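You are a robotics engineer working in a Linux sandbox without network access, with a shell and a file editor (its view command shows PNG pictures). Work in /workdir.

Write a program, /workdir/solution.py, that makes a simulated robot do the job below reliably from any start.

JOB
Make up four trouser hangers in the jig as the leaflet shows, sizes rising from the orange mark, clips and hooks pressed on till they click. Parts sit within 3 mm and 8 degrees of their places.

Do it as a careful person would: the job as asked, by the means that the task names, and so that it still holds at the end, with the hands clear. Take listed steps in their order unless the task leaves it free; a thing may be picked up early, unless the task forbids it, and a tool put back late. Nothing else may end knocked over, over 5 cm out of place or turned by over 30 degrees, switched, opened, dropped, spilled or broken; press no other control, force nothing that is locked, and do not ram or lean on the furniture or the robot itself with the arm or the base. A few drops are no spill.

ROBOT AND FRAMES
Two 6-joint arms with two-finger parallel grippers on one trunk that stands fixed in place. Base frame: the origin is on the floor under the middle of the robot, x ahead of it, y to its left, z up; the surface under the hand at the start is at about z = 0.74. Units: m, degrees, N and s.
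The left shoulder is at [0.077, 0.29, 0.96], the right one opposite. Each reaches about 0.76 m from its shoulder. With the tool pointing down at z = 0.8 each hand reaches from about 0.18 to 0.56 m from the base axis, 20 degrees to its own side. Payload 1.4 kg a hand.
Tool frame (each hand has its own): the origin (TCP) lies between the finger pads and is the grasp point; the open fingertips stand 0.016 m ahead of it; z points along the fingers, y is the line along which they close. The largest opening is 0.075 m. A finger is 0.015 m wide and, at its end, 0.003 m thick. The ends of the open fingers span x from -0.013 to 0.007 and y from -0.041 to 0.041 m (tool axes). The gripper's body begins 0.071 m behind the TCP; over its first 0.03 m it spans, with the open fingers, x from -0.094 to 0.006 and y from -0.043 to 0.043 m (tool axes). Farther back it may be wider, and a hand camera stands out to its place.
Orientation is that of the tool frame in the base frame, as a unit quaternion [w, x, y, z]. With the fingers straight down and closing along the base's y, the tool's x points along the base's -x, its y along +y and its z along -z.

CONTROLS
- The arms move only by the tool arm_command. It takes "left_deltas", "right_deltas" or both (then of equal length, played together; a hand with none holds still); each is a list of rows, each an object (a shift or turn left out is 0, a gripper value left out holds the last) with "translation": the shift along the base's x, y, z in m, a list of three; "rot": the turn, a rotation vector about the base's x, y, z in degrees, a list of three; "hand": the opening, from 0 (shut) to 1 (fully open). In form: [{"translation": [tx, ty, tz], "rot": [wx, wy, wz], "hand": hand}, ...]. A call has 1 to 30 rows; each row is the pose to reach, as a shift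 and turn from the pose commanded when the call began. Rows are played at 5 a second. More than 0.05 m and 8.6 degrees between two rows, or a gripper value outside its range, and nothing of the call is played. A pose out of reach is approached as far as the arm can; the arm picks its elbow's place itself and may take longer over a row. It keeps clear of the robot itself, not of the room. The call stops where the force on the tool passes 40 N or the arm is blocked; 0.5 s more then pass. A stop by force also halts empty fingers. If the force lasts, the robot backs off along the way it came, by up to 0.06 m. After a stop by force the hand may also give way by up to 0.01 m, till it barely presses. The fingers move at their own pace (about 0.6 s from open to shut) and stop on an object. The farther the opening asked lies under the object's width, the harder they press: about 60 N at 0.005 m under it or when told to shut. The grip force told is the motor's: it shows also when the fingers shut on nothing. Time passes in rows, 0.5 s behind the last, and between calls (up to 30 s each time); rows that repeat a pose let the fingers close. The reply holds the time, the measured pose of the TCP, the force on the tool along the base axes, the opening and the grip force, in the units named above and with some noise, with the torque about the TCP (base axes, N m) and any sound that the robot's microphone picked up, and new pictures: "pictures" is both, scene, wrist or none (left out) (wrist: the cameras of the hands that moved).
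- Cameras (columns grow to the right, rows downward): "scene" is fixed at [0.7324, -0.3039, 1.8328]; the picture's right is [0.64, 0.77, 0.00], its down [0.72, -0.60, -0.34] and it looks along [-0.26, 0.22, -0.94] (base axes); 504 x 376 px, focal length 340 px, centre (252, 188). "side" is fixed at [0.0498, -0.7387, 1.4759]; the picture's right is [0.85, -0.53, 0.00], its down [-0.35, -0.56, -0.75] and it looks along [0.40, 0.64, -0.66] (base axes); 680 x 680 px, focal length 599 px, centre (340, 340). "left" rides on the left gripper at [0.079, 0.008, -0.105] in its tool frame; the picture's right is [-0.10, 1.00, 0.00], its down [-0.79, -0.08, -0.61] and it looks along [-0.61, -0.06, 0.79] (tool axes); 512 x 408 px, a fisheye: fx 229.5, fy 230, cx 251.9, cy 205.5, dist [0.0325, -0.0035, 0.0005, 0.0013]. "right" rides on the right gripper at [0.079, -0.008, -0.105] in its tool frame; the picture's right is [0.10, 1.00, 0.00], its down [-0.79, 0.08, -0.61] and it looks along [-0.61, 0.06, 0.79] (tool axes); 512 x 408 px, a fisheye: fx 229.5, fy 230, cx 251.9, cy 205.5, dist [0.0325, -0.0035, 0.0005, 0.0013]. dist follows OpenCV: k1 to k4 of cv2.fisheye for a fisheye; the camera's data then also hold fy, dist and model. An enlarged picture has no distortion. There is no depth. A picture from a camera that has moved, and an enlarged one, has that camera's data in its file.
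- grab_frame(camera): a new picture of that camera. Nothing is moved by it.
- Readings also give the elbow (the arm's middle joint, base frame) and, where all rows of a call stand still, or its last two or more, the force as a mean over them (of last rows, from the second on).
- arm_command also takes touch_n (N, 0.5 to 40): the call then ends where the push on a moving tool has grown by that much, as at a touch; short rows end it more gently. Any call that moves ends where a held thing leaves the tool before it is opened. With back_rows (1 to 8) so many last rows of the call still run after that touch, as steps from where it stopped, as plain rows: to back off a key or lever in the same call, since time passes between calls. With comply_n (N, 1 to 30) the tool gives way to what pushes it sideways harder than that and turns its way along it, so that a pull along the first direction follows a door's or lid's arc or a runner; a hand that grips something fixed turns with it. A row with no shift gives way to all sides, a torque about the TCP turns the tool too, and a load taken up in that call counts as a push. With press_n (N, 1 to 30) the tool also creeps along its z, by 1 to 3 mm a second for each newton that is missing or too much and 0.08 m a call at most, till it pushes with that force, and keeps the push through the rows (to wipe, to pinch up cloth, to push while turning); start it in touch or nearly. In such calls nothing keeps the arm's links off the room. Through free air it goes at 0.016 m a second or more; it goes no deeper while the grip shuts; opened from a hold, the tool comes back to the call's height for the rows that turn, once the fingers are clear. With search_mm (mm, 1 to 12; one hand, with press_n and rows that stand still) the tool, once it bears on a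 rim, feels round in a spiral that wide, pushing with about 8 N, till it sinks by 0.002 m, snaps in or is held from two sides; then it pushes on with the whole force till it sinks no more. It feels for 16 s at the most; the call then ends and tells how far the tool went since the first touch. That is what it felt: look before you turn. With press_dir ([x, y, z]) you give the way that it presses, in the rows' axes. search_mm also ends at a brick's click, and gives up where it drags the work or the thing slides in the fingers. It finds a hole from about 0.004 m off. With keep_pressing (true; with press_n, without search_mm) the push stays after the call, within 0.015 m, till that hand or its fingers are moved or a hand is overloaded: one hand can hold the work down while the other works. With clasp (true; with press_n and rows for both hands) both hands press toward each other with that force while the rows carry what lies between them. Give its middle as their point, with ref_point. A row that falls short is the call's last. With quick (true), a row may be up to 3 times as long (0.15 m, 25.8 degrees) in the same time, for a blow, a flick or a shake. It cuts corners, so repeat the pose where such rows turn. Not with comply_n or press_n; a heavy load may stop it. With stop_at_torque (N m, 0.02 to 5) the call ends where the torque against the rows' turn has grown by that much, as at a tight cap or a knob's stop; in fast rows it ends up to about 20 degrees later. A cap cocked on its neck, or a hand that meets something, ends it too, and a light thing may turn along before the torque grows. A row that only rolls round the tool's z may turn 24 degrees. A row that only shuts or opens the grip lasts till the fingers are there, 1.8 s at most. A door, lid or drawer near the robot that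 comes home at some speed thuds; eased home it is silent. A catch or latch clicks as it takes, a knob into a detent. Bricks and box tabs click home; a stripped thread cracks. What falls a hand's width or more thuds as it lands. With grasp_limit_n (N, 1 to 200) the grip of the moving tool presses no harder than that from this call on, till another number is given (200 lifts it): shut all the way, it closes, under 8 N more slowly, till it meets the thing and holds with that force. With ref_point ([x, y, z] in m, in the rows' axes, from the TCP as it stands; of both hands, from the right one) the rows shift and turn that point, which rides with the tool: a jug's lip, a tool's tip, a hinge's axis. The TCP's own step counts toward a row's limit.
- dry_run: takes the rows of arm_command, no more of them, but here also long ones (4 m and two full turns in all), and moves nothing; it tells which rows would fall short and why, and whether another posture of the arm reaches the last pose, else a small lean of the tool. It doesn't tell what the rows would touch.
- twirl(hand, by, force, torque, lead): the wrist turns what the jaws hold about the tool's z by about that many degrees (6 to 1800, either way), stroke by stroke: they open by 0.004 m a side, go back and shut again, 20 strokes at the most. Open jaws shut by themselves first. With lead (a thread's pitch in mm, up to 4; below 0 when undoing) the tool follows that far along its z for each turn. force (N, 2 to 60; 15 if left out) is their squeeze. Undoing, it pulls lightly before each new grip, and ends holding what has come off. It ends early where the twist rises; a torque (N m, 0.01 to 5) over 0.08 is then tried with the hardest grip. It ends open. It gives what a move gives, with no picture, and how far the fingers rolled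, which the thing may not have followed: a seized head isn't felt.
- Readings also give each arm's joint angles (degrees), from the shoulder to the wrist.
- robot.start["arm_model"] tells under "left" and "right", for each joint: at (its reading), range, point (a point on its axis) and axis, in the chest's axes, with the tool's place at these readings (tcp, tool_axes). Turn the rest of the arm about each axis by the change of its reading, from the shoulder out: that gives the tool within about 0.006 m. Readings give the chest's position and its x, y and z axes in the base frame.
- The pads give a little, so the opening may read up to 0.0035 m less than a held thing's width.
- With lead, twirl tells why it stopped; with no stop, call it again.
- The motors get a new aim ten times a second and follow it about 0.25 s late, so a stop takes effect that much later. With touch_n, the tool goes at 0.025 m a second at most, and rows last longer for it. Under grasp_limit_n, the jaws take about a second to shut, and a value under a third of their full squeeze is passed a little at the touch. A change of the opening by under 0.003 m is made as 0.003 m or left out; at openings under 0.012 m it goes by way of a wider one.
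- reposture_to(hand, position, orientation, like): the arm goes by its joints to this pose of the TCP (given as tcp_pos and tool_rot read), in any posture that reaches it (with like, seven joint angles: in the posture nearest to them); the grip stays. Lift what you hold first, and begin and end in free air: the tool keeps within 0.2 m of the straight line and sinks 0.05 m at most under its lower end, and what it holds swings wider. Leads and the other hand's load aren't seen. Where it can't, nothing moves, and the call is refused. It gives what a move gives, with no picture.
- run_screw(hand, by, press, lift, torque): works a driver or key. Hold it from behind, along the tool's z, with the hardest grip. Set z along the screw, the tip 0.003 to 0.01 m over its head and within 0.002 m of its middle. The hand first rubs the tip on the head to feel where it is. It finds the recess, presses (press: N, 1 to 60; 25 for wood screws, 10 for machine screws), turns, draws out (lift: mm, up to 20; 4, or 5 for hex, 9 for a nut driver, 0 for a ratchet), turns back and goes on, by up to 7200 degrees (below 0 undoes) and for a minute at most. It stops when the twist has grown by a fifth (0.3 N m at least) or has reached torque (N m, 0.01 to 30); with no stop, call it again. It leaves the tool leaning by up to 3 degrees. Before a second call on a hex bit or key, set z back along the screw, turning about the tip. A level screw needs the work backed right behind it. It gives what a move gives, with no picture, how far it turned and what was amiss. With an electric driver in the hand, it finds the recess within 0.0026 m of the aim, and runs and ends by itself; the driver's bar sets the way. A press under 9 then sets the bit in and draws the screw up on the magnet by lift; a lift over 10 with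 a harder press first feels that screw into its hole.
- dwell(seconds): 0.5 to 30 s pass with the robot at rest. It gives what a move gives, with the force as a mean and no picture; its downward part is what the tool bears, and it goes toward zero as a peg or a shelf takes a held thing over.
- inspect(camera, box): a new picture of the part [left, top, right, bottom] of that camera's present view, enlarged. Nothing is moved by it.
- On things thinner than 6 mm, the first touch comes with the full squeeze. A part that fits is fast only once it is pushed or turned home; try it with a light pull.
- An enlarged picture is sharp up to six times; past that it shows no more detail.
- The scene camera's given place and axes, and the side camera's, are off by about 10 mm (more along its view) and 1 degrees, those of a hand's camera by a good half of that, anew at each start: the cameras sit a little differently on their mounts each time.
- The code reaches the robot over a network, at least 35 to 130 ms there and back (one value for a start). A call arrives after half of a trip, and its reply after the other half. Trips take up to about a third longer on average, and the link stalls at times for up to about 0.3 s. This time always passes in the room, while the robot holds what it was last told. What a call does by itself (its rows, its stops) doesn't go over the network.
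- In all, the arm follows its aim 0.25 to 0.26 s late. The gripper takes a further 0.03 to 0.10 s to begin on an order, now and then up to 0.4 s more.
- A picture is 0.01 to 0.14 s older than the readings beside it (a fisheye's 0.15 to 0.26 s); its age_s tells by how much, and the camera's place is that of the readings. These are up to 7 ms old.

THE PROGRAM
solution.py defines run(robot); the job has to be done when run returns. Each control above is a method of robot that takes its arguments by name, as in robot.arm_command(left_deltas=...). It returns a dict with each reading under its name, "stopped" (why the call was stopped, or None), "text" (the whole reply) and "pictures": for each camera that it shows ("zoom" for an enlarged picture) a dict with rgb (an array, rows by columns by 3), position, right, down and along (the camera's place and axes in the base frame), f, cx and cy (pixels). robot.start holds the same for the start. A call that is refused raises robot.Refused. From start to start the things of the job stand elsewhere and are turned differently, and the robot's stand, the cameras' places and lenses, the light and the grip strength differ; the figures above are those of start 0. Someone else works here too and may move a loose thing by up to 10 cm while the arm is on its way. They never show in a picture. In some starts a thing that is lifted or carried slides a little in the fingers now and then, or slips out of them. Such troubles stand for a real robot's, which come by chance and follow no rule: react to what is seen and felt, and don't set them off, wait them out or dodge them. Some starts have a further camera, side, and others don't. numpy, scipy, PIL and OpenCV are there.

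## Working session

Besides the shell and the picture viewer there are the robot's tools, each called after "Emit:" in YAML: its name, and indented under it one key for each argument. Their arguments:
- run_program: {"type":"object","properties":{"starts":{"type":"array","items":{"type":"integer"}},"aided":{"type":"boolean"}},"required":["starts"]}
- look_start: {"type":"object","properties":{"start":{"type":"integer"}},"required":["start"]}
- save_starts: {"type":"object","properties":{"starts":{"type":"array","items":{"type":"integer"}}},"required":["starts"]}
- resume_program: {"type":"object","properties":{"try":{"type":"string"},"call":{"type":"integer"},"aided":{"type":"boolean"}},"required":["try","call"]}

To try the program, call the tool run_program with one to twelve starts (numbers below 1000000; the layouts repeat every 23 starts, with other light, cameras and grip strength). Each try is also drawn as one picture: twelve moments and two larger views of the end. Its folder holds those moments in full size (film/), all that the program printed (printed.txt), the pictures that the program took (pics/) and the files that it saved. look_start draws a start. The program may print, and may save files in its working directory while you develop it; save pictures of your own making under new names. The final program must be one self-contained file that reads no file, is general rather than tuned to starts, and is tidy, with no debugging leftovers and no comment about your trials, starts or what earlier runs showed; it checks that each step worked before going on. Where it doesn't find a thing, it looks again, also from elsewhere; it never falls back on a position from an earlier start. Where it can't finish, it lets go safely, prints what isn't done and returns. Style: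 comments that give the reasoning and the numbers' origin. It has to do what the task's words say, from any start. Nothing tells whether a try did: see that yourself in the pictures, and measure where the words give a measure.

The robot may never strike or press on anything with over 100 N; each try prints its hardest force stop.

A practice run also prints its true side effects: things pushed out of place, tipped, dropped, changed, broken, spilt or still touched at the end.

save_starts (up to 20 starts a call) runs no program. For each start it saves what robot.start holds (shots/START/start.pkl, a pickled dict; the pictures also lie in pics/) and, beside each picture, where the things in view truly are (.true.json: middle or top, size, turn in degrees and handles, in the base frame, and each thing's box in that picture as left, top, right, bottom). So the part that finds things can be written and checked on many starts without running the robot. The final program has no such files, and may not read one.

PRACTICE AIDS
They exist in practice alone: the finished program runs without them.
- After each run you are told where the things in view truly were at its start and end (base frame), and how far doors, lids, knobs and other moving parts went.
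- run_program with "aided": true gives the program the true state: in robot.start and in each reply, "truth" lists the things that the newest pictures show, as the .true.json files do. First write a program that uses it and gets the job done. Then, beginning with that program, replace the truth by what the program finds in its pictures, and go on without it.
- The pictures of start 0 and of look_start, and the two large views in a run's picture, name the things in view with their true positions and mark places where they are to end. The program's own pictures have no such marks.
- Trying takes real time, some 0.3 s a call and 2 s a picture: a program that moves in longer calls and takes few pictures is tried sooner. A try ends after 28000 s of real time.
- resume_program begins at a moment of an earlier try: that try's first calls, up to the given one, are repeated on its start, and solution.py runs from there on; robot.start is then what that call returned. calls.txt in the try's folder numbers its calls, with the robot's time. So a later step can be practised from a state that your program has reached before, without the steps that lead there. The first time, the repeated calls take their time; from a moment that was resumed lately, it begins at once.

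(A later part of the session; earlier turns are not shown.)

```bash
cd /workdir && cat src/cell.py
```

```text
# ---------------------------------------------------------------- moving about and looking
class Cell:
    """The two arms, the fixture and the parts as far as they are known."""

    def __init__(self, robot):
        self.link = Link(robot)
        self.arms = [Arm(self.link, side) for side in ('left', 'right')]
        self.parts, self.jig, self.dice = [], None, np.random.default_rng(0)

    def other(self, arm):
        return self.arms[arm is self.arms[0]]

    def space(self, but=None):
        return Space(self.jig, [p for p in self.parts if all(p is not arm.load for arm in self.arms)], but)

    def screens(self, arm, but=None):
        """What may hide things from an arm's camera, besides its own hand."""
        other = self.other(arm)
        return [Thing(JIG, self.jig), *other.hand_things(other.tool()), *(p for p in self.parts if p is not but)]

    def outline(self, arm, q):
        """Points on an arm's hand and its load in the posture q."""
        T = arm.true_pose(q)
        points = hand_points(T, arm.get('finger_gap'))[::4]
        return np.vstack([points, apply(T @ inv(arm.held.grip), arm.load.kind.coarse[::3])]) if arm.load else points

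    def ways(self, arm, start, goal):
        """Paths to try: the tool goes straight, then in ever higher arches, then by random detours."""
        share = np.linspace(0, 1, int(np.abs(goal - start).max() / (5 * DEG)) + 8)[:, None]
        plain = start + share * (goal - start)
        a, b = fk(arm.side, start)[:3, 3], fk(arm.side, goal)[:3, 3]
        # At an elbow of 50 degrees 25 mm of reach are left, which is enough whatever the arm's errors.
        low = np.r_[LOW[:2], min(start[2], goal[2], 50 * DEG), LOW[3:]]
        for height in (0, 0.025, 0.05, 0.09, 0.15):
            path = plain.copy()
            for q, aim in zip(path, a + share * (b - a) + height * np.minimum(1, 6 * share * (1 - share)) * UP):
                for _ in range(3):
                    at = fk(arm.side, q)[:3, 3]
                    J = jacobian(arm.side, q, at)[:, :3]
                    change = np.linalg.solve(J.T @ J + 0.004 * np.eye(3), J.T @ (aim - at))
                    q[:3] = np.clip(q[:3] + change, low[:3], HIGH[:3])
            yield path
        for size in np.linspace(5, 50, 200) * DEG:
            detour = np.sin(share * math.pi * [1, 2]) @ (self.dice.normal(size=(2, 6)) * [[size], [size / 3]])
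            yield np.clip(plain + detour, low, HIGH)

    def travel(self, arm, goal, opening=None, ask=True):
        """Take an arm to the posture `goal` on a path that touches nothing. With `ask` the other arm may make way."""
        other, space, start = self.other(arm), self.space(), arm.reading()[0]
        balls, hand = link_centres(other.side, other.reading()[0]), cKDTree(self.outline(other, other.reading()[0]))

        def room(q):
            points, own = self.outline(arm, q), link_centres(arm.side, q)
            from_things = min(space.gaps(points).min(), space.gaps(own[8:], 0.08).min() - 0.04)
            from_other = min(distances(hand, points, 0.06).min(), cdist(balls, points).min() - 0.05,
                             cdist(own, hand.data).min() - 0.05, cdist(balls, own).min() - 0.09)
            return np.array([from_things, from_other, berth(arm.side, q, arm.get('finger_gap'))])

        ends = [(np.minimum(room(q), 1) - 0.002, fk(arm.side, q)[:3, 3]) for q in (start, goal)]

        def clear(q):
            # 18 mm from things, 40 mm from the other arm and 15 mm from the berth, but less near an end that is closer.
            at = fk(arm.side, q)[:3, 3]
            needs = [[0.018, 0.04, 0.015]] + [gap + 0.15 * norm(at - end) for gap, end in ends]
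            return (room(q) > np.min(needs, 0)).all()

        may_ask = ask and not other.load
        ways = [] if may_ask and ends[1][0][1] < 0.05 else self.ways(arm, start, goal)
        for path in itertools.islice(ways, 5 if may_ask else None):
            if all(clear(q) for q in itertools.chain(path[3::4], path, (path[1:] + path[:-1]) / 2)):
                arm.follow(path[1:], opening=opening)
                if np.abs(arm.reading()[0] - goal).max() > 5 * DEG:
                    raise Trouble(f'the {arm.side} arm fell short')
                return
        if not may_ask:
            say('nopath', arm.side, start / DEG, goal / DEG, [gap * 1000 for gap, _ in ends])  #D
            raise Trouble('there is no free path')
        self.stand_by(other, 20 if abs(other.reading()[0][0] - parked(other.side, 20)[0]) > 4 * DEG else 70)
        self.travel(arm, goal, opening, ask=False)

    def stand_by(self, arm, heading=20):
        goal = parked(arm.side, heading)
        if np.abs(arm.reading()[0] - goal).max() > 4 * DEG:
            self.travel(arm, goal, ask=False)

    def viewpoints(self, arm, target, near, far):
        """Reachable tool poses with the target in the hand camera's view, above the fingers, and the rays' slants."""
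        angles = self.dice.uniform([-180, -55, -40], [180, 20, 40], (1500, 3))
        tools = np.tile(np.eye(4), (len(angles), 1, 1))
        tools[:, :3, :3] = Rotation.from_euler('ZYX', angles, degrees=True).as_matrix() @ DOWN
        rays = tools[:, :3, :3] @ ry(-14 * DEG) @ Z
        eyes = target - rays * self.dice.uniform(near, far, (len(rays), 1))
        tools[:, :3, 3] = eyes - tools[:, :3, :3] @ arm.mount()[:3, 3]
        good = (arm.ease(tools) > 6) & (tools[:, 2, 3] > BOARD_TOP + 0.06) & (tools[:, 0, 3] > 0.2)
        return tools[good], np.arccos(-rays[good, 2])

    def measure_mount(self, arm):
        """Where the hand camera sits, from the fingers that it sees at three openings."""
        cov = arm.errors_cov[:6, :6]
        for opening in (0.07, 0.008, 0.03):
            arm.grip(opening, rows=3)
            tips = [(0, s * (opening / 2 + 0.008), 0.016) for s in (-1, 1)]
            view = arm.look(apply(arm.tool(), [*tips, (0, 0, -0.03)]), 0.012)
            view.T, view.cov, view.screens = arm.mount(), cov + spread(0.3, 0.05), []
            fingers = Shape([np.array(p) + [0, s * opening * 500, 0] for s in (-1, 1) for p in finger_pieces(s)[:2]])
            quality = Fit(view).observe(view, Thing(fingers, np.eye(4)), most=500)
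            arm.errors[:6], cov = pose_error(view.T, arm.nominal_mount), view.cov
            say('mount', arm.side, round(quality, 2), arm.errors[:6] * U)  #D
        arm.errors_cov[:6, :6] = cov

    def sight_jig(self, arm, first=False, surprise=40):
        """Learn the arm's errors from its present view of the jig, unless it is too great a surprise (chi squared)."""
        fixture, H = Thing(JIG, self.jig), arm.slope(arm.camera, arm.errors)
        doubt = H @ arm.errors_cov @ H.T + spread(1.2, 0.3)
        view = arm.look(apply(self.jig, JIG_CORNERS), 0.05 if first else 0.015, 2 * doubt)
        view.screens += self.screens(arm)[1:]
        if first:
            # Centimetres may be missing as yet: the orange strip gives a better beginning.
            view.T = self.jig @ inv(spot_jig(view)[0]) @ view.T
            fixture.cov = spread((6, 6, 10), (3, 3, 2))
            Fit(fixture).observe(view, fixture, need=0.2, most=500)
            view.T, view.cov, fixture.T = self.jig @ inv(fixture.T) @ view.T, spread(4, 1), self.jig
        quality = Fit(view).observe(view, fixture, most=600)
        off = pose_error(view.T, arm.camera())
        say('jig', arm.side, round(quality, 2), off * U, round(off @ np.linalg.solve(doubt + view.cov, off))); shot(view, [fixture], 'jig')  #D
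        if quality < 0.38 or off @ np.linalg.solve(doubt + view.cov, off) > surprise:
            return None
        arm.learn(arm.camera, view.T, view.cov + spread(0.45, 0.1))
        return view

    def calibrate(self, arm):
        """Look at the jig from postures that tell most about the arm's errors."""
        def worth(T):
            q = arm.posture(T)
            H = arm.slope(lambda errors: arm.true_pose(q, errors) @ arm.mount(errors), arm.errors)
            return np.linalg.slogdet(H @ arm.errors_cov @ H.T + spread(0.5, 0.12))[1]

        floors = []
        for _ in range(12):
            tools, slants = self.viewpoints(arm, self.jig[:3, 3], 0.25 if floors else 0.33, 0.38)
            # The first look is from steeply above, and well within reach as the map is still rough.
            tools = tools[slants < 47 * DEG] if floors else tools[np.argsort(slants + (arm.ease(tools) < 10))[:20]]
            space = self.space()
            tools = (T for T in tools if T[2, 3] > BOARD_TOP + 0.11 and roomy(space, arm, T))
            tools = list(itertools.islice(tools, 15))
            self.travel(arm, arm.posture(max(tools, key=worth) if floors else tools[0]))
            view = self.sight_jig(arm, first=not floors)
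            if view:
                floors.append(self.floor_colour(view))
                self.anchor(self.arms[:self.arms.index(arm) + 1])
            if len(floors) == 6:
                balance = self.floor / np.median(floors, 0)
                arm.balance = balance / balance[1]
                return self.stand_by(arm)
        raise Trouble('a hand camera does not find the jig')

    def anchor(self, arms):
        """The scene camera's places are off by a centimetre or more, the hands' readings by millimetres only.

        So the map is moved to where these arms find it. That tells where their reach truly ends.
        """
        off = np.mean([arm.drift() for arm in arms], 0) * [1, 1, 0]
        self.jig, self.scene = shifted(self.jig, -off), shifted(self.scene, -off)
        for part in self.parts:
            part.T = shifted(part.T, -off)
        for arm in arms:
            arm.errors[16:19] -= off

    def get_ready(self):
        for arm in self.arms:
            self.measure_mount(arm)
        self.survey()
        for arm in self.arms:
            self.calibrate(arm)
        self.take_stock()

    def floor_colour(self, view):
        grid = np.linspace(-0.07, 0.07, 9)
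        colours = view.sample(view.rgb, view.project(apply(self.jig, box(grid, grid, (0.004,))))) + 1
        return np.median(colours / colours[:, 1:2], 0)

    def scene_pictures(self):
        """The scene camera's whole view and enlarged tiles of the table, each about 0.36 m wide."""
        whole = self.link.call('grab_frame', camera='scene')['pictures']['scene']
        view = View(whole, camera_pose(whole))
        centre = (spot_jig(view)[0] if self.jig is None else self.jig)[:3, 3]
        pixels = view.project(centre + box(np.arange(-0.27, 0.24, 0.01), np.arange(-0.51, 0.52, 0.01), (0,)))
        pixels = pixels[view.inside(pixels, 0)]
        size = (0.36 * view.f / norm(view.T[:3, 3] - centre) * np.array([1, 0.75])).astype(int)
        first = pixels.min(0).astype(int)
        corners = np.minimum(first + np.unique(((pixels - first) // size).astype(int), axis=0) * size, view.size - size)
        tiles = np.c_[corners, corners + size].tolist()
        return [whole] + [self.link.call('inspect', camera='scene', box=tile)['pictures']['zoom'] for tile in tiles]

    def overview(self, pictures, jig, half, pixel):
        return from_above([View(p, self.scene) for p in pictures], jig @ pose(None, (-0.02, 0, 0)), half, pixel)

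    def survey(self):
        """Find the fixture and the parts with the scene camera, the arms being out of the way."""
        for arm in self.arms:
            arm.follow([parked(arm.side, 70)])
        pictures = self.scene_pictures()
        self.scene = camera_pose(pictures[0])
        rough = spot_jig(View(pictures[0], self.scene))[0]
        ray = 0.015 * np.r_[rough[:3, 3] - self.scene[:3, 3], 0, 0, 0]
        fixture = Thing(JIG, rough, spread((3, 4, 1), 1.3) + np.outer(ray, ray))
        top = self.overview(pictures, rough, (0.22, 0.47), 0.001)
        for cov in (fixture.cov, spread(1, 0.2)):
            fixture.cov = cov
            quality = Fit(fixture).observe(top, fixture, need=0.2, most=700)
            say('fixture', round(quality, 2), pose_error(fixture.T, rough) * U)  #D
        # The fixture is level: whatever tilt it shows is the camera's.
        self.jig = levelled(pose(fixture.T[:3, :3], rough[:3, 3]), BOARD_TOP)
        self.scene = self.jig @ inv(fixture.T) @ self.scene
        top = self.overview(pictures, self.jig, (0.26, 0.52), 0.0008)
        top.balance = table_balance(top, self.jig)
        self.floor = self.floor_colour(top) * top.balance
        found = find_parts(top, self.jig, KINDS, top.covered)
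        self.parts = [p for kind in KINDS for p in [p for p in found if p.kind is kind][:kind.count]]
        say('survey', ' '.join(p.kind.name[:2] + '%d' % (100 * p.score) for p in self.parts)); shot(top, self.parts + [Thing(JIG, self.jig)], 'survey')  #D

    def look_down(self, target, radius):
        """A hand camera's picture of a round patch, from as straight above as an arm gets, and that arm."""
        space, options = self.space(), []
        for arm in self.arms:
            near = max(0.19, 2.2 * radius)
            tools, slants = self.viewpoints(arm, target, near, near + 0.1)
            costs = (4 * slants ** 2 + 0.25 * np.abs(arm.posture(tools) - arm.reading()[0]).max(1)
                     + 4 * norm(tools[:, :3, 3] - target, axis=1))
            for k in np.argsort(costs):
                if roomy(space, arm, tools[k]) and in_sight((tools[k] @ arm.mount())[:3, 3], target):
                    options.append((costs[k], arm, tools[k]))
                    break
        if not options:
            raise Trouble('no hand camera gets a view of a place')
        _, arm, T = min(options, key=lambda o: o[0])
        other = self.other(arm)
        sight, q = np.linspace(target, apply(T, arm.mount()[:3, 3]), 8), other.reading()[0]
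        if cdist(sight, np.vstack([self.outline(other, q), link_centres(other.side, q)])).min() < radius + 0.03:
            self.stand_by(other)
        self.travel(arm, arm.posture(T), 0.06)
        return arm.look(target + np.array(lathe([(radius, 0)], 8)), 0.005), arm

    def finds_in(self, view, centre, radius, kinds, most):
        """Loose parts that a hand camera's picture may show round a point."""
        top = from_above([view], pose(None, (*centre[:2], BOARD_TOP)), (radius + 0.01,) * 2, 0.0008)
        coarse = top.ground[::4, ::4]
        # The jig's walls are left out, as they are dark and as wide as a clip.
        top.balance, top.screens = view.balance, [*view.screens, Thing(WALLS, self.jig)]
        hidden = top.hidden(coarse.reshape(-1, 3)).reshape(coarse.shape[:2]).astype(np.uint8)
        allowed = top.covered & (cv2.resize(cv2.dilate(hidden, None), top.covered.shape[::-1]) == 0)
        return find_parts(top, self.jig, kinds, allowed & ~off_table(self.jig, top.ground), most)

    def is_known(self, part, but=None):
        return any(p.kind is part.kind and p is not but and norm(p.centre() - part.centre()) < 0.012
                   and overlap(part, p) > 0.5 for p in self.parts)

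    def examine(self, part):
        """Look at a loose part from close by and settle how it lies. Tells whether it is there."""
        kind, centre = part.kind, part.centre()
        radius = norm(kind.coarse - kind.centre, axis=1).max() + 0.025
        view, arm = self.look_down(centre, radius)
        if kind is BARS and norm(centre - self.jig[:3, 3]) < 0.12:
            # What counts here is its place in the jig, which the same picture shows.
            view.cov = spread(2, 0.4)
            Fit(view).observe(view, Thing(JIG, self.jig), most=600)
        finds = self.finds_in(view, centre, radius, [kind], 4)
        tries = [Part(kind, part.T)] + [p for p in finds if norm(p.centre() - centre) < 0.03]
        if kind is CLIPS:
            # From above, the two ends of a standing clip cannot be told apart.
            tries += [Part(kind, p.flipped()) for p in tries if abs(p.T[2, 2]) < 0.8]
        if kind is HOOKS:
            tries += [Part(kind, p.T @ pose(rz(math.pi))) for p in tries if p.T[2, 2] > 0.9]
        if kind in MARKERS:
            tries = [Part(kind, p.T if p.T[:3, 2] @ part.T[:3, 2] > 0 else p.flipped()) for p in tries]
        view.screens += self.screens(arm, part)
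        poses = [p.T for p in tries]

        def tried(T, wider=1):
            each = Part(kind, T)
            each.doubt(wider * np.array([2, 2, 1.5]), wider * np.array((2, 2, 1) if kind is BARS else 4))
            walled_in = WALLS.holds(apply(inv(self.jig) @ each.match(view).T, kind.coarse)).mean() > 0.3
            each.score *= not (walled_in or self.is_known(each, part))
            return each

        tries = [tried(T) for T in poses]
        winner = max(tries, key=lambda p: p.score + 0.03 * (p is tries[0]))
        if kind is BARS and winner.score < 0.75:
            raised = [tried(tried(T, 2).T) for T in propped(winner.T, view.T[:3, 3])]
            say('NOTE propped', round(100 * winner.score), round(100 * max(p.score for p in raised)))  #D
            winner = max(winner, *raised, key=lambda p: p.score + 0.03 * (p is winner))
        if winner.score < 0.45:
            # It may lean on something, with one end up to 2 cm higher than the other.
            tilts = self.dice.normal(size=(8, 3)) * [1, 1, 0.3] * min(0.007 / (radius - 0.025), 0.3)
            poses = [shifted(turned(T, rot(tilt), apply(T, kind.centre)), 0.005 * UP) for T in poses for tilt in tilts]
            leaning = [tried(tried(T, 2).T) for T in poses]
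            say('NOTE leaning', round(100 * winner.score), round(100 * max(p.score for p in leaning)))  #D
            winner = max(winner, *leaning, key=lambda p: p.score + 0.07 * (p is winner))
        # A part does not hover: if it seems to, by a little, the camera is lower than was thought.
        points = apply(winner.T, kind.coarse)
        hover = (points[:, 2] - ground(self.jig, points)).min()
        winner.T = shifted(winner.T, -hover * (0 < hover < 0.005) * UP)
        say('examine', kind.name, np.round([100 * p.score for p in tries]), (winner.centre() - centre) * 1000, 'at', apply(inv(self.jig), winner.centre()) * 1000, winner.T[2, :3], round(hover * 1000, 1)); shot(view, [winner], 'exam')  #D
        part.adopt(winner, view)
        part.hidden = view.hidden(points[::5] + 0.003 * UP).mean()
        return part.score > 0.38

    def lacking(self):
        return [kind for kind in KINDS if sum(p.kind is kind for p in self.parts) < kind.count]

    def admit(self, part, least):
        """Take a find into the map, if it stands a close look. The more of it is hidden, the better it must fit."""
        if part.kind in self.lacking() and not self.is_known(part):
            say('candidate', part.kind.name, round(part.score, 2))  #D
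            with contextlib.suppress(Trouble):
                if self.examine(part) and part.score > least + 0.3 * part.hidden:
                    self.parts.append(part)

    def search(self, near=None):
        """Go over the table with the hand cameras until no part is missing, beginning at a point or along the edges."""
        spots, faint = apply(self.jig, box((-0.17, 0.15, -0.02), np.linspace(-0.4, 0.425, 6), (0,))), []
        if near is not None:
            spots = sorted([np.r_[near[:2], BOARD_TOP], *spots], key=lambda spot: norm(spot - near))
        for spot in spots:
            if not self.lacking():
                return
            radius = 0.17 if BARS in self.lacking() else 0.135
            with contextlib.suppress(Trouble):
                for part in self.finds_in(self.look_down(spot, radius)[0], spot, radius, self.lacking(), 10):
                    if part.score > 0.33:
                        self.admit(part, 0.5)
                    if not self.is_known(part):
                        faint.append(part)
        # What fits less well gets its turn only when nothing better has shown up anywhere.
        for part in sorted(faint, key=lambda p: (p.kind not in self.lacking(), -p.score))[:12]:
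            self.admit(part, 0.38)

    def take_stock(self):
        """Have a close look at what the scene camera left in doubt, and search for what it did not show."""
        # From afar the edge of the board can pass for a bar.
        for part in [p for p in self.parts if p.score < (0.6 if p.kind is BARS else 0.5)]:
            if not self.examine(part):
                self.parts.remove(part)
        self.search()


def propped(T, eye):
    """Poses of a bar that look much like T from `eye`: upright or not, each end on the jig's floor or higher."""
    ends, heights = apply(T, [(0, -0.12, 0.009), (0, 0.12, 0.009)]), BOARD_TOP + np.array([0.013, 0.037, 0.061])
    for (a, b), *zs, roll in itertools.product((ends, ends[::-1]), heights[::2], heights, range(0, 360, 90)):
        c, d = (end + (z - end[2]) * (eye - end) / (eye - end)[2] for end, z in zip((a, b), zs))
        turn = rot(np.cross(unit(b - a), unit(d - c))) @ rot(unit(b - a) * roll * DEG)
        # It does not stay on its neck.
        if turn[2] @ T[:3, 2] > -0.5:
            yield shifted(turned(T, turn, a), c - a)


def roomy(space, arm, T):
    return (space.gaps(hand_points(T, 0.06)[::4], 0.04).min() > 0.03 and space.arm_room(arm, T) > 0.02
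            and berth(arm.side, arm.posture(T), 0.06) > 0.03)


def parked(side, heading):
    """A posture with the hand drawn in above the table, swung outward by `heading` degrees."""
    return np.array([heading if side == 'left' else -heading, 15, 85, 75, 0, 0]) * DEG
```

```bash
cd /workdir && cat src/job.py src/route.py
```

```text
# ---------------------------------------------------------------- handling the parts
class Lost(Trouble):
    """A part is not where it was thought to be."""

    def __init__(self, part, how):
        super().__init__(f'a {part.kind.name} {how}')
        self.part = part


def refit(view, part):
    """Fit a part within its doubt or, if clearly better, within three times as much. Tells whether it is seen."""
    near, far = (Part(part.kind, part.T, part.cov * wider).match(view) for wider in (1, 9))
    winner = far if far.score > max(near.score + 0.05, 0.42) else near
    if part.kind is CLIPS:
        # An earlier look may have taken its jaws for its tabs.
        other = Part(CLIPS, winner.flipped())
        other.doubt(3, 4)
        winner = other if other.match(view).score > max(winner.score + 0.1, 0.47) else winner
    say('fit', part.kind.name, np.round([100 * near.score, 100 * far.score]), (winner.centre() - part.centre()) * 1000, pose_error(winner.T, part.T)[3:] / DEG, tag=1); shot(view, [winner], None)  #D
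    part.score = winner.score
    if part.score > 0.3:
        part.adopt(winner, view)
    return part.score > 0.3


def pointing_at(point, yaws, leans):
    return np.concatenate([pose(rz(yaw * DEG) @ DOWN, point) @ leans for yaw in yaws])


class Handler(Cell):
    def __init__(self, robot):
        super().__init__(robot)
        self.failed = []

    def way_out(self, arm, T, opening, length=0.045):
        """The shift by which an open hand at T gets clear with the most room; it also comes in that way."""
        space, back, options = self.space(), -T[:3, 2], [(1, 0.02 * UP)]
        level = unit(back * [1, 1, 0] + 0.3 * T[:3, 0] * [1, 1, 0])
        ways = UP + back, UP, back, back - T[:3, 0], 0.2 * UP + level, 0.2 * UP - level
        for cost, way in enumerate(map(unit, ways)):
            end = shifted(T, length * way)
            if arm.ease(end) > 0 and berth(arm.side, arm.posture(end)) > -0.002:
                room = min(space.room(shifted(T, share * length * way), opening) for share in (0.15, 0.3, 0.5, 0.75, 1))
                free = space.gaps(hand_points(end, opening)).min()
                options.append((0.0001 * cost - min(room, 0.002) - 0.1 * min(free, 0.015), length * way))
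        return min(options, key=lambda o: o[0])[1]

    def watch(self, arm, part):
        """Refit a part to a new picture of a hand camera, taking the camera's place as right."""
        view = arm.look(apply(part.T, part.shape.corners), 0.012)
        view.screens += self.screens(arm, part)
        return refit(view, part)

    def carried(self, arm):
        arm.load.T = arm.tool() @ inv(arm.held.grip)
        return arm.load

    def check_grip(self, arm, mm=2.0, degrees=4.0):
        """Is the part still in the fingers, and how does it sit?"""
        part = self.carried(arm)
        part.doubt((mm, 0.5, mm), degrees, arm.tool()[:3, :3], apply(arm.tool(), PINCH))
        if arm.get('finger_gap') < 0.0008:
            arm.load = None
            raise Lost(part, 'has left the fingers')
        if not self.watch(arm, part) or part.score < 0.38:
            self.find_in_fingers(arm, part)
        if part.score < 0.3:
            self.set_down_unseen(arm)
            raise Lost(part, 'could not be made out in the fingers')
        arm.held.grip = inv(part.T) @ arm.tool()

    def find_in_fingers(self, arm, part):
        """Try every way that a part can have swung about the pinch, rolled between the pads or slid down."""
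        pinch, axes = apply(arm.tool(), PINCH), arm.tool()[:3, :3]
        about = [axes[:, 1]] + [part.T[:3, :3] @ arm.held.hold.axis] * arm.held.hold.round
        poses = [turned(part.T, rot(axis * angle * DEG), pinch) for axis in about for angle in range(-120, 121, 12)]
        poses += [shifted(part.T, -down * (UP - axes[2, 1] * axes[:, 1])) for down in (0.005, 0.01, 0.015)]
        view = arm.look(np.vstack([apply(T, part.kind.coarse[::9]) for T in poses]), 0.005)
        view.screens += self.screens(arm, part)
        tries = [Part(part.kind, T) for T in poses]
        for each in tries:
            each.doubt((2.5, 0.7, 2.5), 7, axes, pinch)
            each.match(view)

        def worth(each):
            # Among so many tries some fit other edges by chance, most easily where little of the part would show.
            swing = norm(pose_error(each.T, part.T)[3:]) / DEG
            return each.score - 0.002 * swing - 0.3 * view.hidden(apply(each.T, part.kind.coarse[::3])).mean()

        winner = max(tries, key=worth)
        say('NOTE swung', round(100 * winner.score), round(100 * worth(winner)), pose_error(winner.T, part.T) * U); shot(view, [winner], 'swung')  #D
        if winner.score > 0.38 and worth(winner) > part.score + 0.04:
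            part.adopt(winner, view)

    def set_down_unseen(self, arm):
        """Let go of a part, however it hangs, low over the freest spot of the board."""
        space, options = self.space(), []
        for spot, cost in zip(*free_spots(space, [arm], 0.1)):
            tools = pointing_at(spot + 0.03 * UP, range(-90, 91, 30), LEANS[6:14])
            costs = cost + awkwardness(arm, tools) + norm(tools - arm.tool(), axis=(1, 2))
            options += zip(costs, tools)
        for _, T in sorted(options, key=lambda o: o[0]):
            if space.room(T, 0.04) > 0.004 and space.arm_room(arm, T) > 0.005:
                break
        else:
            raise Trouble('there is no free spot to lay a part on')
        self.travel(arm, arm.joints_for(shifted(T, 0.08 * UP)))
        with contextlib.suppress(Trouble):
            arm.line(T, touch_n=8)
        self.let_go(arm, arm.get('finger_gap') + 0.02)

    def close_on(self, part, grasp, T):
        arm = grasp.arm
        if arm.reach(T):
            arm.settle(T, 0.0011, 2)
        if norm(pose_error(arm.tool(), T)[:3]) > 0.004:
            raise Trouble('the hand did not get to its grasp')
        # A hard squeeze would roll a curved wire over.
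        gap = arm.close(13 if grasp.hold.width < 0.005 and grasp.hold.round else 50)
        say('closed', gap, grasp.hold.width, pose_error(arm.tool(), T) * U, arm.get('wrist_force'))  #D
        # The pads give by up to 3.5 mm.
        if not max(grasp.hold.width - 0.0045, 0.0008) < gap < grasp.hold.width + 0.003:
            raise Trouble('the fingers did not close on the part as planned')
        arm.load, arm.held = part, grasp

    def pick(self, part, grasp):
        arm, planned = grasp.arm, part.T
        self.failed.append(grasp)
        self.travel(arm, arm.joints_for(shifted(grasp.T, self.way_out(arm, grasp.T, grasp.opening))), grasp.opening)
        part.doubt((1.5, 1.5, 0.8), 0.7 if part.kind is BARS else 1.5)
        # Behind the robot's plate, or white on white at a grazing angle, the view from above has to do.
        unseen = in_sight(arm.camera()[:3, 3], part.centre()) and not self.watch(arm, part)
        if unseen and (part.score < 0.15 or part.troubles < 2):
            if self.examine(part):
                raise Trouble(f'a {part.kind.name} is hard to see')
            raise Lost(part, 'is not where it was')
        if part.T[:3, 2] @ planned[:3, 2] < 0.95:
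            self.failed.pop()
            raise Trouble(f'a {part.kind.name} lies otherwise than was thought')
        moved, stands = part.T @ inv(planned), abs(planned[2, :3] @ grasp.hold.axis) > 0.9
        yaw = 0 if grasp.hold.round and stands else math.atan2(moved[1, 0], moved[0, 0])
        change = pose_error(pose(rz(yaw) @ grasp.T[:3, :3], apply(moved, grasp.T[:3, 3])), grasp.T)
        # At the end of its reach the hand follows the part only as far as it can.
        share = next((share for share in (1, 0.7, 0.35) if arm.ease(nudged(grasp.T, share * change)) > -1), 0)
        self.close_on(part, grasp, nudged(grasp.T, share * change))
        hidden = not in_sight(arm.camera()[:3, 3], part.centre())
        arm.line(shifted(arm.tool(), (0.022 if hidden else 0.035) * UP))
        if hidden:
            # Out from under the plate; forward, as a fall from higher up could bounce over the table's edge.
            self.travel(arm, arm.joints_for(shifted(arm.tool(), 0.06 * X + 0.05 * UP)))
        self.check_grip(arm, 2, 1.5 if part.kind is BARS else 4)
        self.failed.pop()

    def hand_over(self, giver, step):
        grasp, taker, part = step.grasp, step.grasp.arm, giver.load
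        self.failed.append(grasp)
        self.travel(giver, giver.joints_for(step.place @ giver.held.grip))
        self.travel(taker, taker.joints_for(self.carried(giver).T @ backed(grasp.grip, 0.035)), grasp.opening)
        part.doubt(2.5, 2)
        if not self.watch(taker, part) or part.score < 0.36:
            raise Trouble('the part is not seen in the other hand')
        self.close_on(part, grasp, part.T @ grasp.grip)
        giver.load = None
        giver.grip(giver.held.hold.width + 0.012)
        giver.line(backed(giver.tool(), 0.04))
        self.check_grip(taker)
        self.failed.pop()

    def let_go(self, arm, opening):
        self.carried(arm)
        arm.load = None
        arm.grip(opening)
        with contextlib.suppress(Trouble):
            arm.line(shifted(arm.tool(), self.way_out(arm, arm.tool(), opening)))

    def lay_down(self, arm, step):
        part = arm.load
        self.travel(arm, arm.joints_for(shifted(step.grasp.T, 0.035 * UP)))
        arm.reach(step.grasp.T)
        self.let_go(arm, step.grasp.opening)
        part.T = come_to_rest(part.kind, part.T, self.jig)

    def recover(self, trouble):
        """After a step has gone wrong: free the empty hands, see what the others hold, and find what is lost."""
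        lost = [trouble.part] if isinstance(trouble, Lost) else []
        for arm in self.arms:
            if arm.load:
                try:
                    self.check_grip(arm)
                except Lost as loss:
                    lost.append(loss.part)
        for arm in self.arms:
            if not arm.load:
                self.back_off(arm)
        for part in lost:
            self.parts.remove(part)
            self.search(part.centre())

    def back_off(self, arm):
        """Take an empty hand out from among things."""
        other = self.other(arm)
        opening = arm.get('finger_gap') + 0.01 * (arm.get('grip_force') > 5)
        arm.grip(opening)
        if other.load and norm(arm.tool()[:3, 3] - other.tool()[:3, 3]) < 0.15:
            arm.line(backed(arm.tool(), 0.035 if arm.ease(backed(arm.tool(), 0.035)) > 0 else 0))
        elif self.space().gaps(hand_points(arm.tool(), opening)).min() < 0.008:
            arm.line(shifted(arm.tool(), self.way_out(arm, arm.tool(), opening)))


# ---------------------------------------------------------------- from where a part lies to where it belongs
class Step:
    """What to do next with a held part, and the cost of all that remains."""

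    def __init__(self, cost=np.inf, what=None, grasp=None, place=None):
        self.cost, self.what, self.grasp, self.place = cost, what, grasp, place

    def __lt__(self, other):
        return self.cost < other.cost


def grips_in_air(arm, kind):
    """Grasps from all sides, for a hand that only holds a part while the other takes it anew."""
    for hold in kind.holds:
        for y, _, _ in closings(hold, np.eye(4))[::6 if hold.round else 1]:
            for lean in range(0, 360, 30) if hold.cost < 2 else ():
                z = rot(y * lean * DEG) @ unit(np.cross(y, X if abs(y[0]) < 0.9 else Y))
                grip = pose(np.c_[np.cross(y, z), y, z], hold.centre) @ pose(None, -PINCH)
                if own_room(kind, grip, hold.width + 0.005) > 0:
                    yield Grasp(arm, hold, None, grip, None, hold.cost)


def free_spots(space, arms, radius):
    """The 40 spots beside the jig that best offer so much room within these arms' reach, and their costs."""
    spots = apply(space.jig, [(x, y, 0) for x in np.arange(-0.16, 0.13, 0.02) for y in np.arange(-0.36, 0.39, 0.02)
                              if x < -0.145 or abs(y) > 0.16])
    spots = spots[spots[:, 0] > 0.27]
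    reach = sum(np.maximum(norm((spots - BASE[arm.side])[:, :2], axis=1) - 0.46, 0) for arm in arms)
    costs = 8 * reach + 100 * np.maximum(radius - space.tree.query(spots + 0.03 * UP)[0], 0)
    keep = np.argsort(costs)[:40]
    return spots[keep], costs[keep]


class Route:
    """Plans the grasps that take a part to `goal`: directly, from hand to hand, or by laying it down."""

    def __init__(self, arms, part, goal, space, failed, dice):
        kind, self.start = part.kind, part.centre()
        self.arms, self.kind, self.space, self.places = arms, kind, space, goal @ kind.twins
        self.failed, self.dice = failed, dice
        self.finals = {arm: self.last_grasps(arm, goal) for arm in arms}

    def last_grasps(self, arm, goal):
        """Grasps with which an arm can fit the part: a varied choice or, at the end of its reach, all there are."""
        for each in (4, None):
            found = grasps(arm, self.kind, goal, self.space, fitting=True, each=each)
            found = best((g for g in found if may_push(arm, g.T, self.kind.entry.push + 5)), 30)
            if len(found) > 7:
                break
        return found

    def surcharge(self, grasp):
        """A grasp costs more for each one like it that has failed."""
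        return 2 * sum(f.arm is grasp.arm and f.hold is grasp.hold and norm(f.grip - grasp.grip) < 0.6
                       for f in self.failed)

    def ranked(self, found):
        found = [Grasp(g.arm, g.hold, g.T, g.grip, g.opening, g.cost + self.surcharge(g)) for g in found]
        return sorted(found, key=lambda g: g.cost)

    def directly(self, held, slack=0.0):
        end = held.hold.fitting and setting(self.kind, held, self.places, self.space, slack)
        return Step(end.cost, 'fit', end) if end else Step()

    def by_hand(self, held, again=False, slack=0.0, limit=np.inf):
        other, = (arm for arm in self.arms if arm is not held.arm)
        if self.kind in MARKERS or not self.finals[held.arm if again else other]:
            return Step()
        wanted = self.ranked(self.finals[other])
        if again:
            wanted = sorted(grips_in_air(other, self.kind), key=lambda g: g.cost + 3 * self.dice.random())
        steps, dice = [Step()], self.dice if len(self.failed) > 1 else None
        for taker in itertools.islice(passes(self.kind, held, wanted, slack), 40 if again else 10):
            if 2.5 * (1 + again) + taker.cost > min(limit, min(steps).cost) or len(steps) > 3:
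                break
            rest = self.by_hand(taker).cost if again else 0
            if rest < np.inf:
                place, cost = station(self.kind, held, taker, self.space, self.start, dice)
                cost += 2 + taker.cost + 8 * max(screened(self.kind, held, taker) - 0.1, 0) + rest
                steps += [Step(cost, 'pass', taker, place)] * (place is not None)
        return min(steps)

    def resting_places(self):
        """Poses in which the part could be let go on a free spot of the board, and their costs."""
        spots, spot_costs = free_spots(self.space, self.arms, 0.06)
        places, costs = [], []
        for R, cost in self.kind.releases:
            for yaw in range(0, 360, 20):
                T = pose(rz(yaw * DEG) @ R) @ pose(None, -self.kind.centre)
                lift = 0.0005 - apply(T, self.kind.shape.corners)[:, 2].min()
                places += [shifted(T, spot + lift * UP) for spot in spots]
                costs += list(spot_costs + cost)
        return np.array(places), np.array(costs)

    def layings(self, held):
        """Ways to lay a held part down on a free spot, the easiest first."""
        places, costs = self.resting_places()
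        costs = costs + awkwardness(held.arm, places @ held.grip) + self.dice.random(len(costs))
        arm, opening, space = held.arm, held.hold.width + 0.012, self.space
        order = [k for k in np.argsort(costs)[:600] if np.isfinite(costs[k])]
        # Where the hand itself would touch the board first, the part has to fall the last few millimetres.
        for fall, k in itertools.product((0.001, 0.004, 0.009, 0.016), order):
            tool, points = shifted(places[k] @ held.grip, fall * UP), apply(places[k], self.kind.coarse)
            if ((hand_points(tool, opening)[:, 2] - HAND_ROOM > BOARD_TOP).all()
                    and distances(space.tree, points, 0.01).min() > 0.007
                    and np.allclose(ground(space.jig, points), BOARD_TOP) and space.room(tool, opening) > 0
                    and berth(arm.side, arm.posture(tool), opening) > 0.012 and space.arm_room(arm, tool) > 0.005):
                grasp = Grasp(arm, held.hold, tool, held.grip, opening, 0)
                yield Step(8 + costs[k] + 200 * fall, 'lay', grasp, places[k])

    def by_table(self, held):
        """Lay the part down so that, if possible, the next grasp leads to the goal."""
        steps = [Step()]
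        for step in itertools.islice(self.layings(held), 8):
            onward = self.first_grasp(come_to_rest(self.kind, step.place, self.space.jig), may_lay=False).cost
            steps.append(Step(step.cost + min(onward, 20), 'lay', step.grasp, step.place))
            if onward < 1.5 * len(steps):
                break
        return min(steps)

    def next_step(self, held):
        """The part is in the hand, a little off what was planned: allow for that."""
        step = self.directly(held, 0.0015)
        step.cost += self.surcharge(held)
        for again, worth in ((False, 5), (True, 9)):
            if step.cost > worth:
                step = min(step, self.by_hand(held, again, 0.002, step.cost))
        return step if step.cost < 14 else min(step, self.by_table(held))

    def first_grasp(self, T, may_lay=True, must_lay=False):
        """How to take up the part from the pose T."""
        def at_goal(grips):
            return awkwardness(arm, self.places[:, None] @ grips, entry=kind.entry).min(0)

        kind, space, steps = self.kind, self.space, [Step()]
        for arm in self.arms if not must_lay else ():
            found = grasps(arm, kind, T, space, fitting=True, each=None, onward=at_goal)
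            for grasp in self.ranked(best(found, 40)):
                if grasp.cost < min(steps).cost:
                    steps.append(Step(grasp.cost + self.directly(grasp).cost, 'fit', grasp))
        if min(steps).cost < 3.5:
            return min(steps)
        each = 4 if kind in MARKERS else 2
        picks = self.ranked(g for arm in self.arms for g in best(grasps(arm, kind, T, space, each=each), 25))
        # Its height is what one picture tells worst, so it may offer the fingertips 2 mm more than it seems to.
        for lying in (T, shifted(T, 0.002 * UP)) if may_lay else ():
            picks = picks or self.ranked(best(last_resorts(self.arms, kind, lying, space, self.dice), 10))
        for again in (False, True) if not must_lay else ():
            for grasp in picks[:8] if again else picks:
                left = min(steps).cost - grasp.cost
                if left > (7 if again else 3):
                    steps.append(Step(grasp.cost + self.by_hand(grasp, again, limit=left).cost, 'pass', grasp))
        if may_lay and min(steps).cost == np.inf:
            steps += [Step(grasp.cost + next(self.layings(grasp), Step()).cost, 'lay', grasp) for grasp in picks[:12]]
        return min(steps)


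def come_to_rest(kind, T, jig):
    """Where a part will be after it is let go at T, just above the board."""
    part = Part(kind, T)
    if kind in MARKERS and T[2, 2] > 0.7:
        part.T = turned(T, rot(unit(np.cross(T[:3, 2], UP)) * math.acos(min(T[2, 2], 1))), part.centre())
    part.let_rest(jig)
    return part.T


for each in BARS, CLIPS, HOOKS:
    each.releases = [(rot(np.cross(R[:, 2], UP) * tilt * DEG) @ R, cost + abs(tilt) / 10) for tilt in (0, -15, 15)
                     for R, cost in [(ON_FACE, 0), (ON_BACK, 0)] + [(ON_SIDE, 1), (ON_SIDE.T, 1)] * (each is CLIPS)]
# A marker that is let go within 54 degrees of upright (11 mm radius, middle 8 mm up) rocks on to its end.
for each in MARKERS:
    each.releases = [(ry(tilt * DEG) @ rz(spin * DEG), cost) for tilt, cost in ((0, 0), (15, 0.3), (30, 0.8), (90, 4))
                     for spin in range(0, 360 if tilt else 1, 30)]
```

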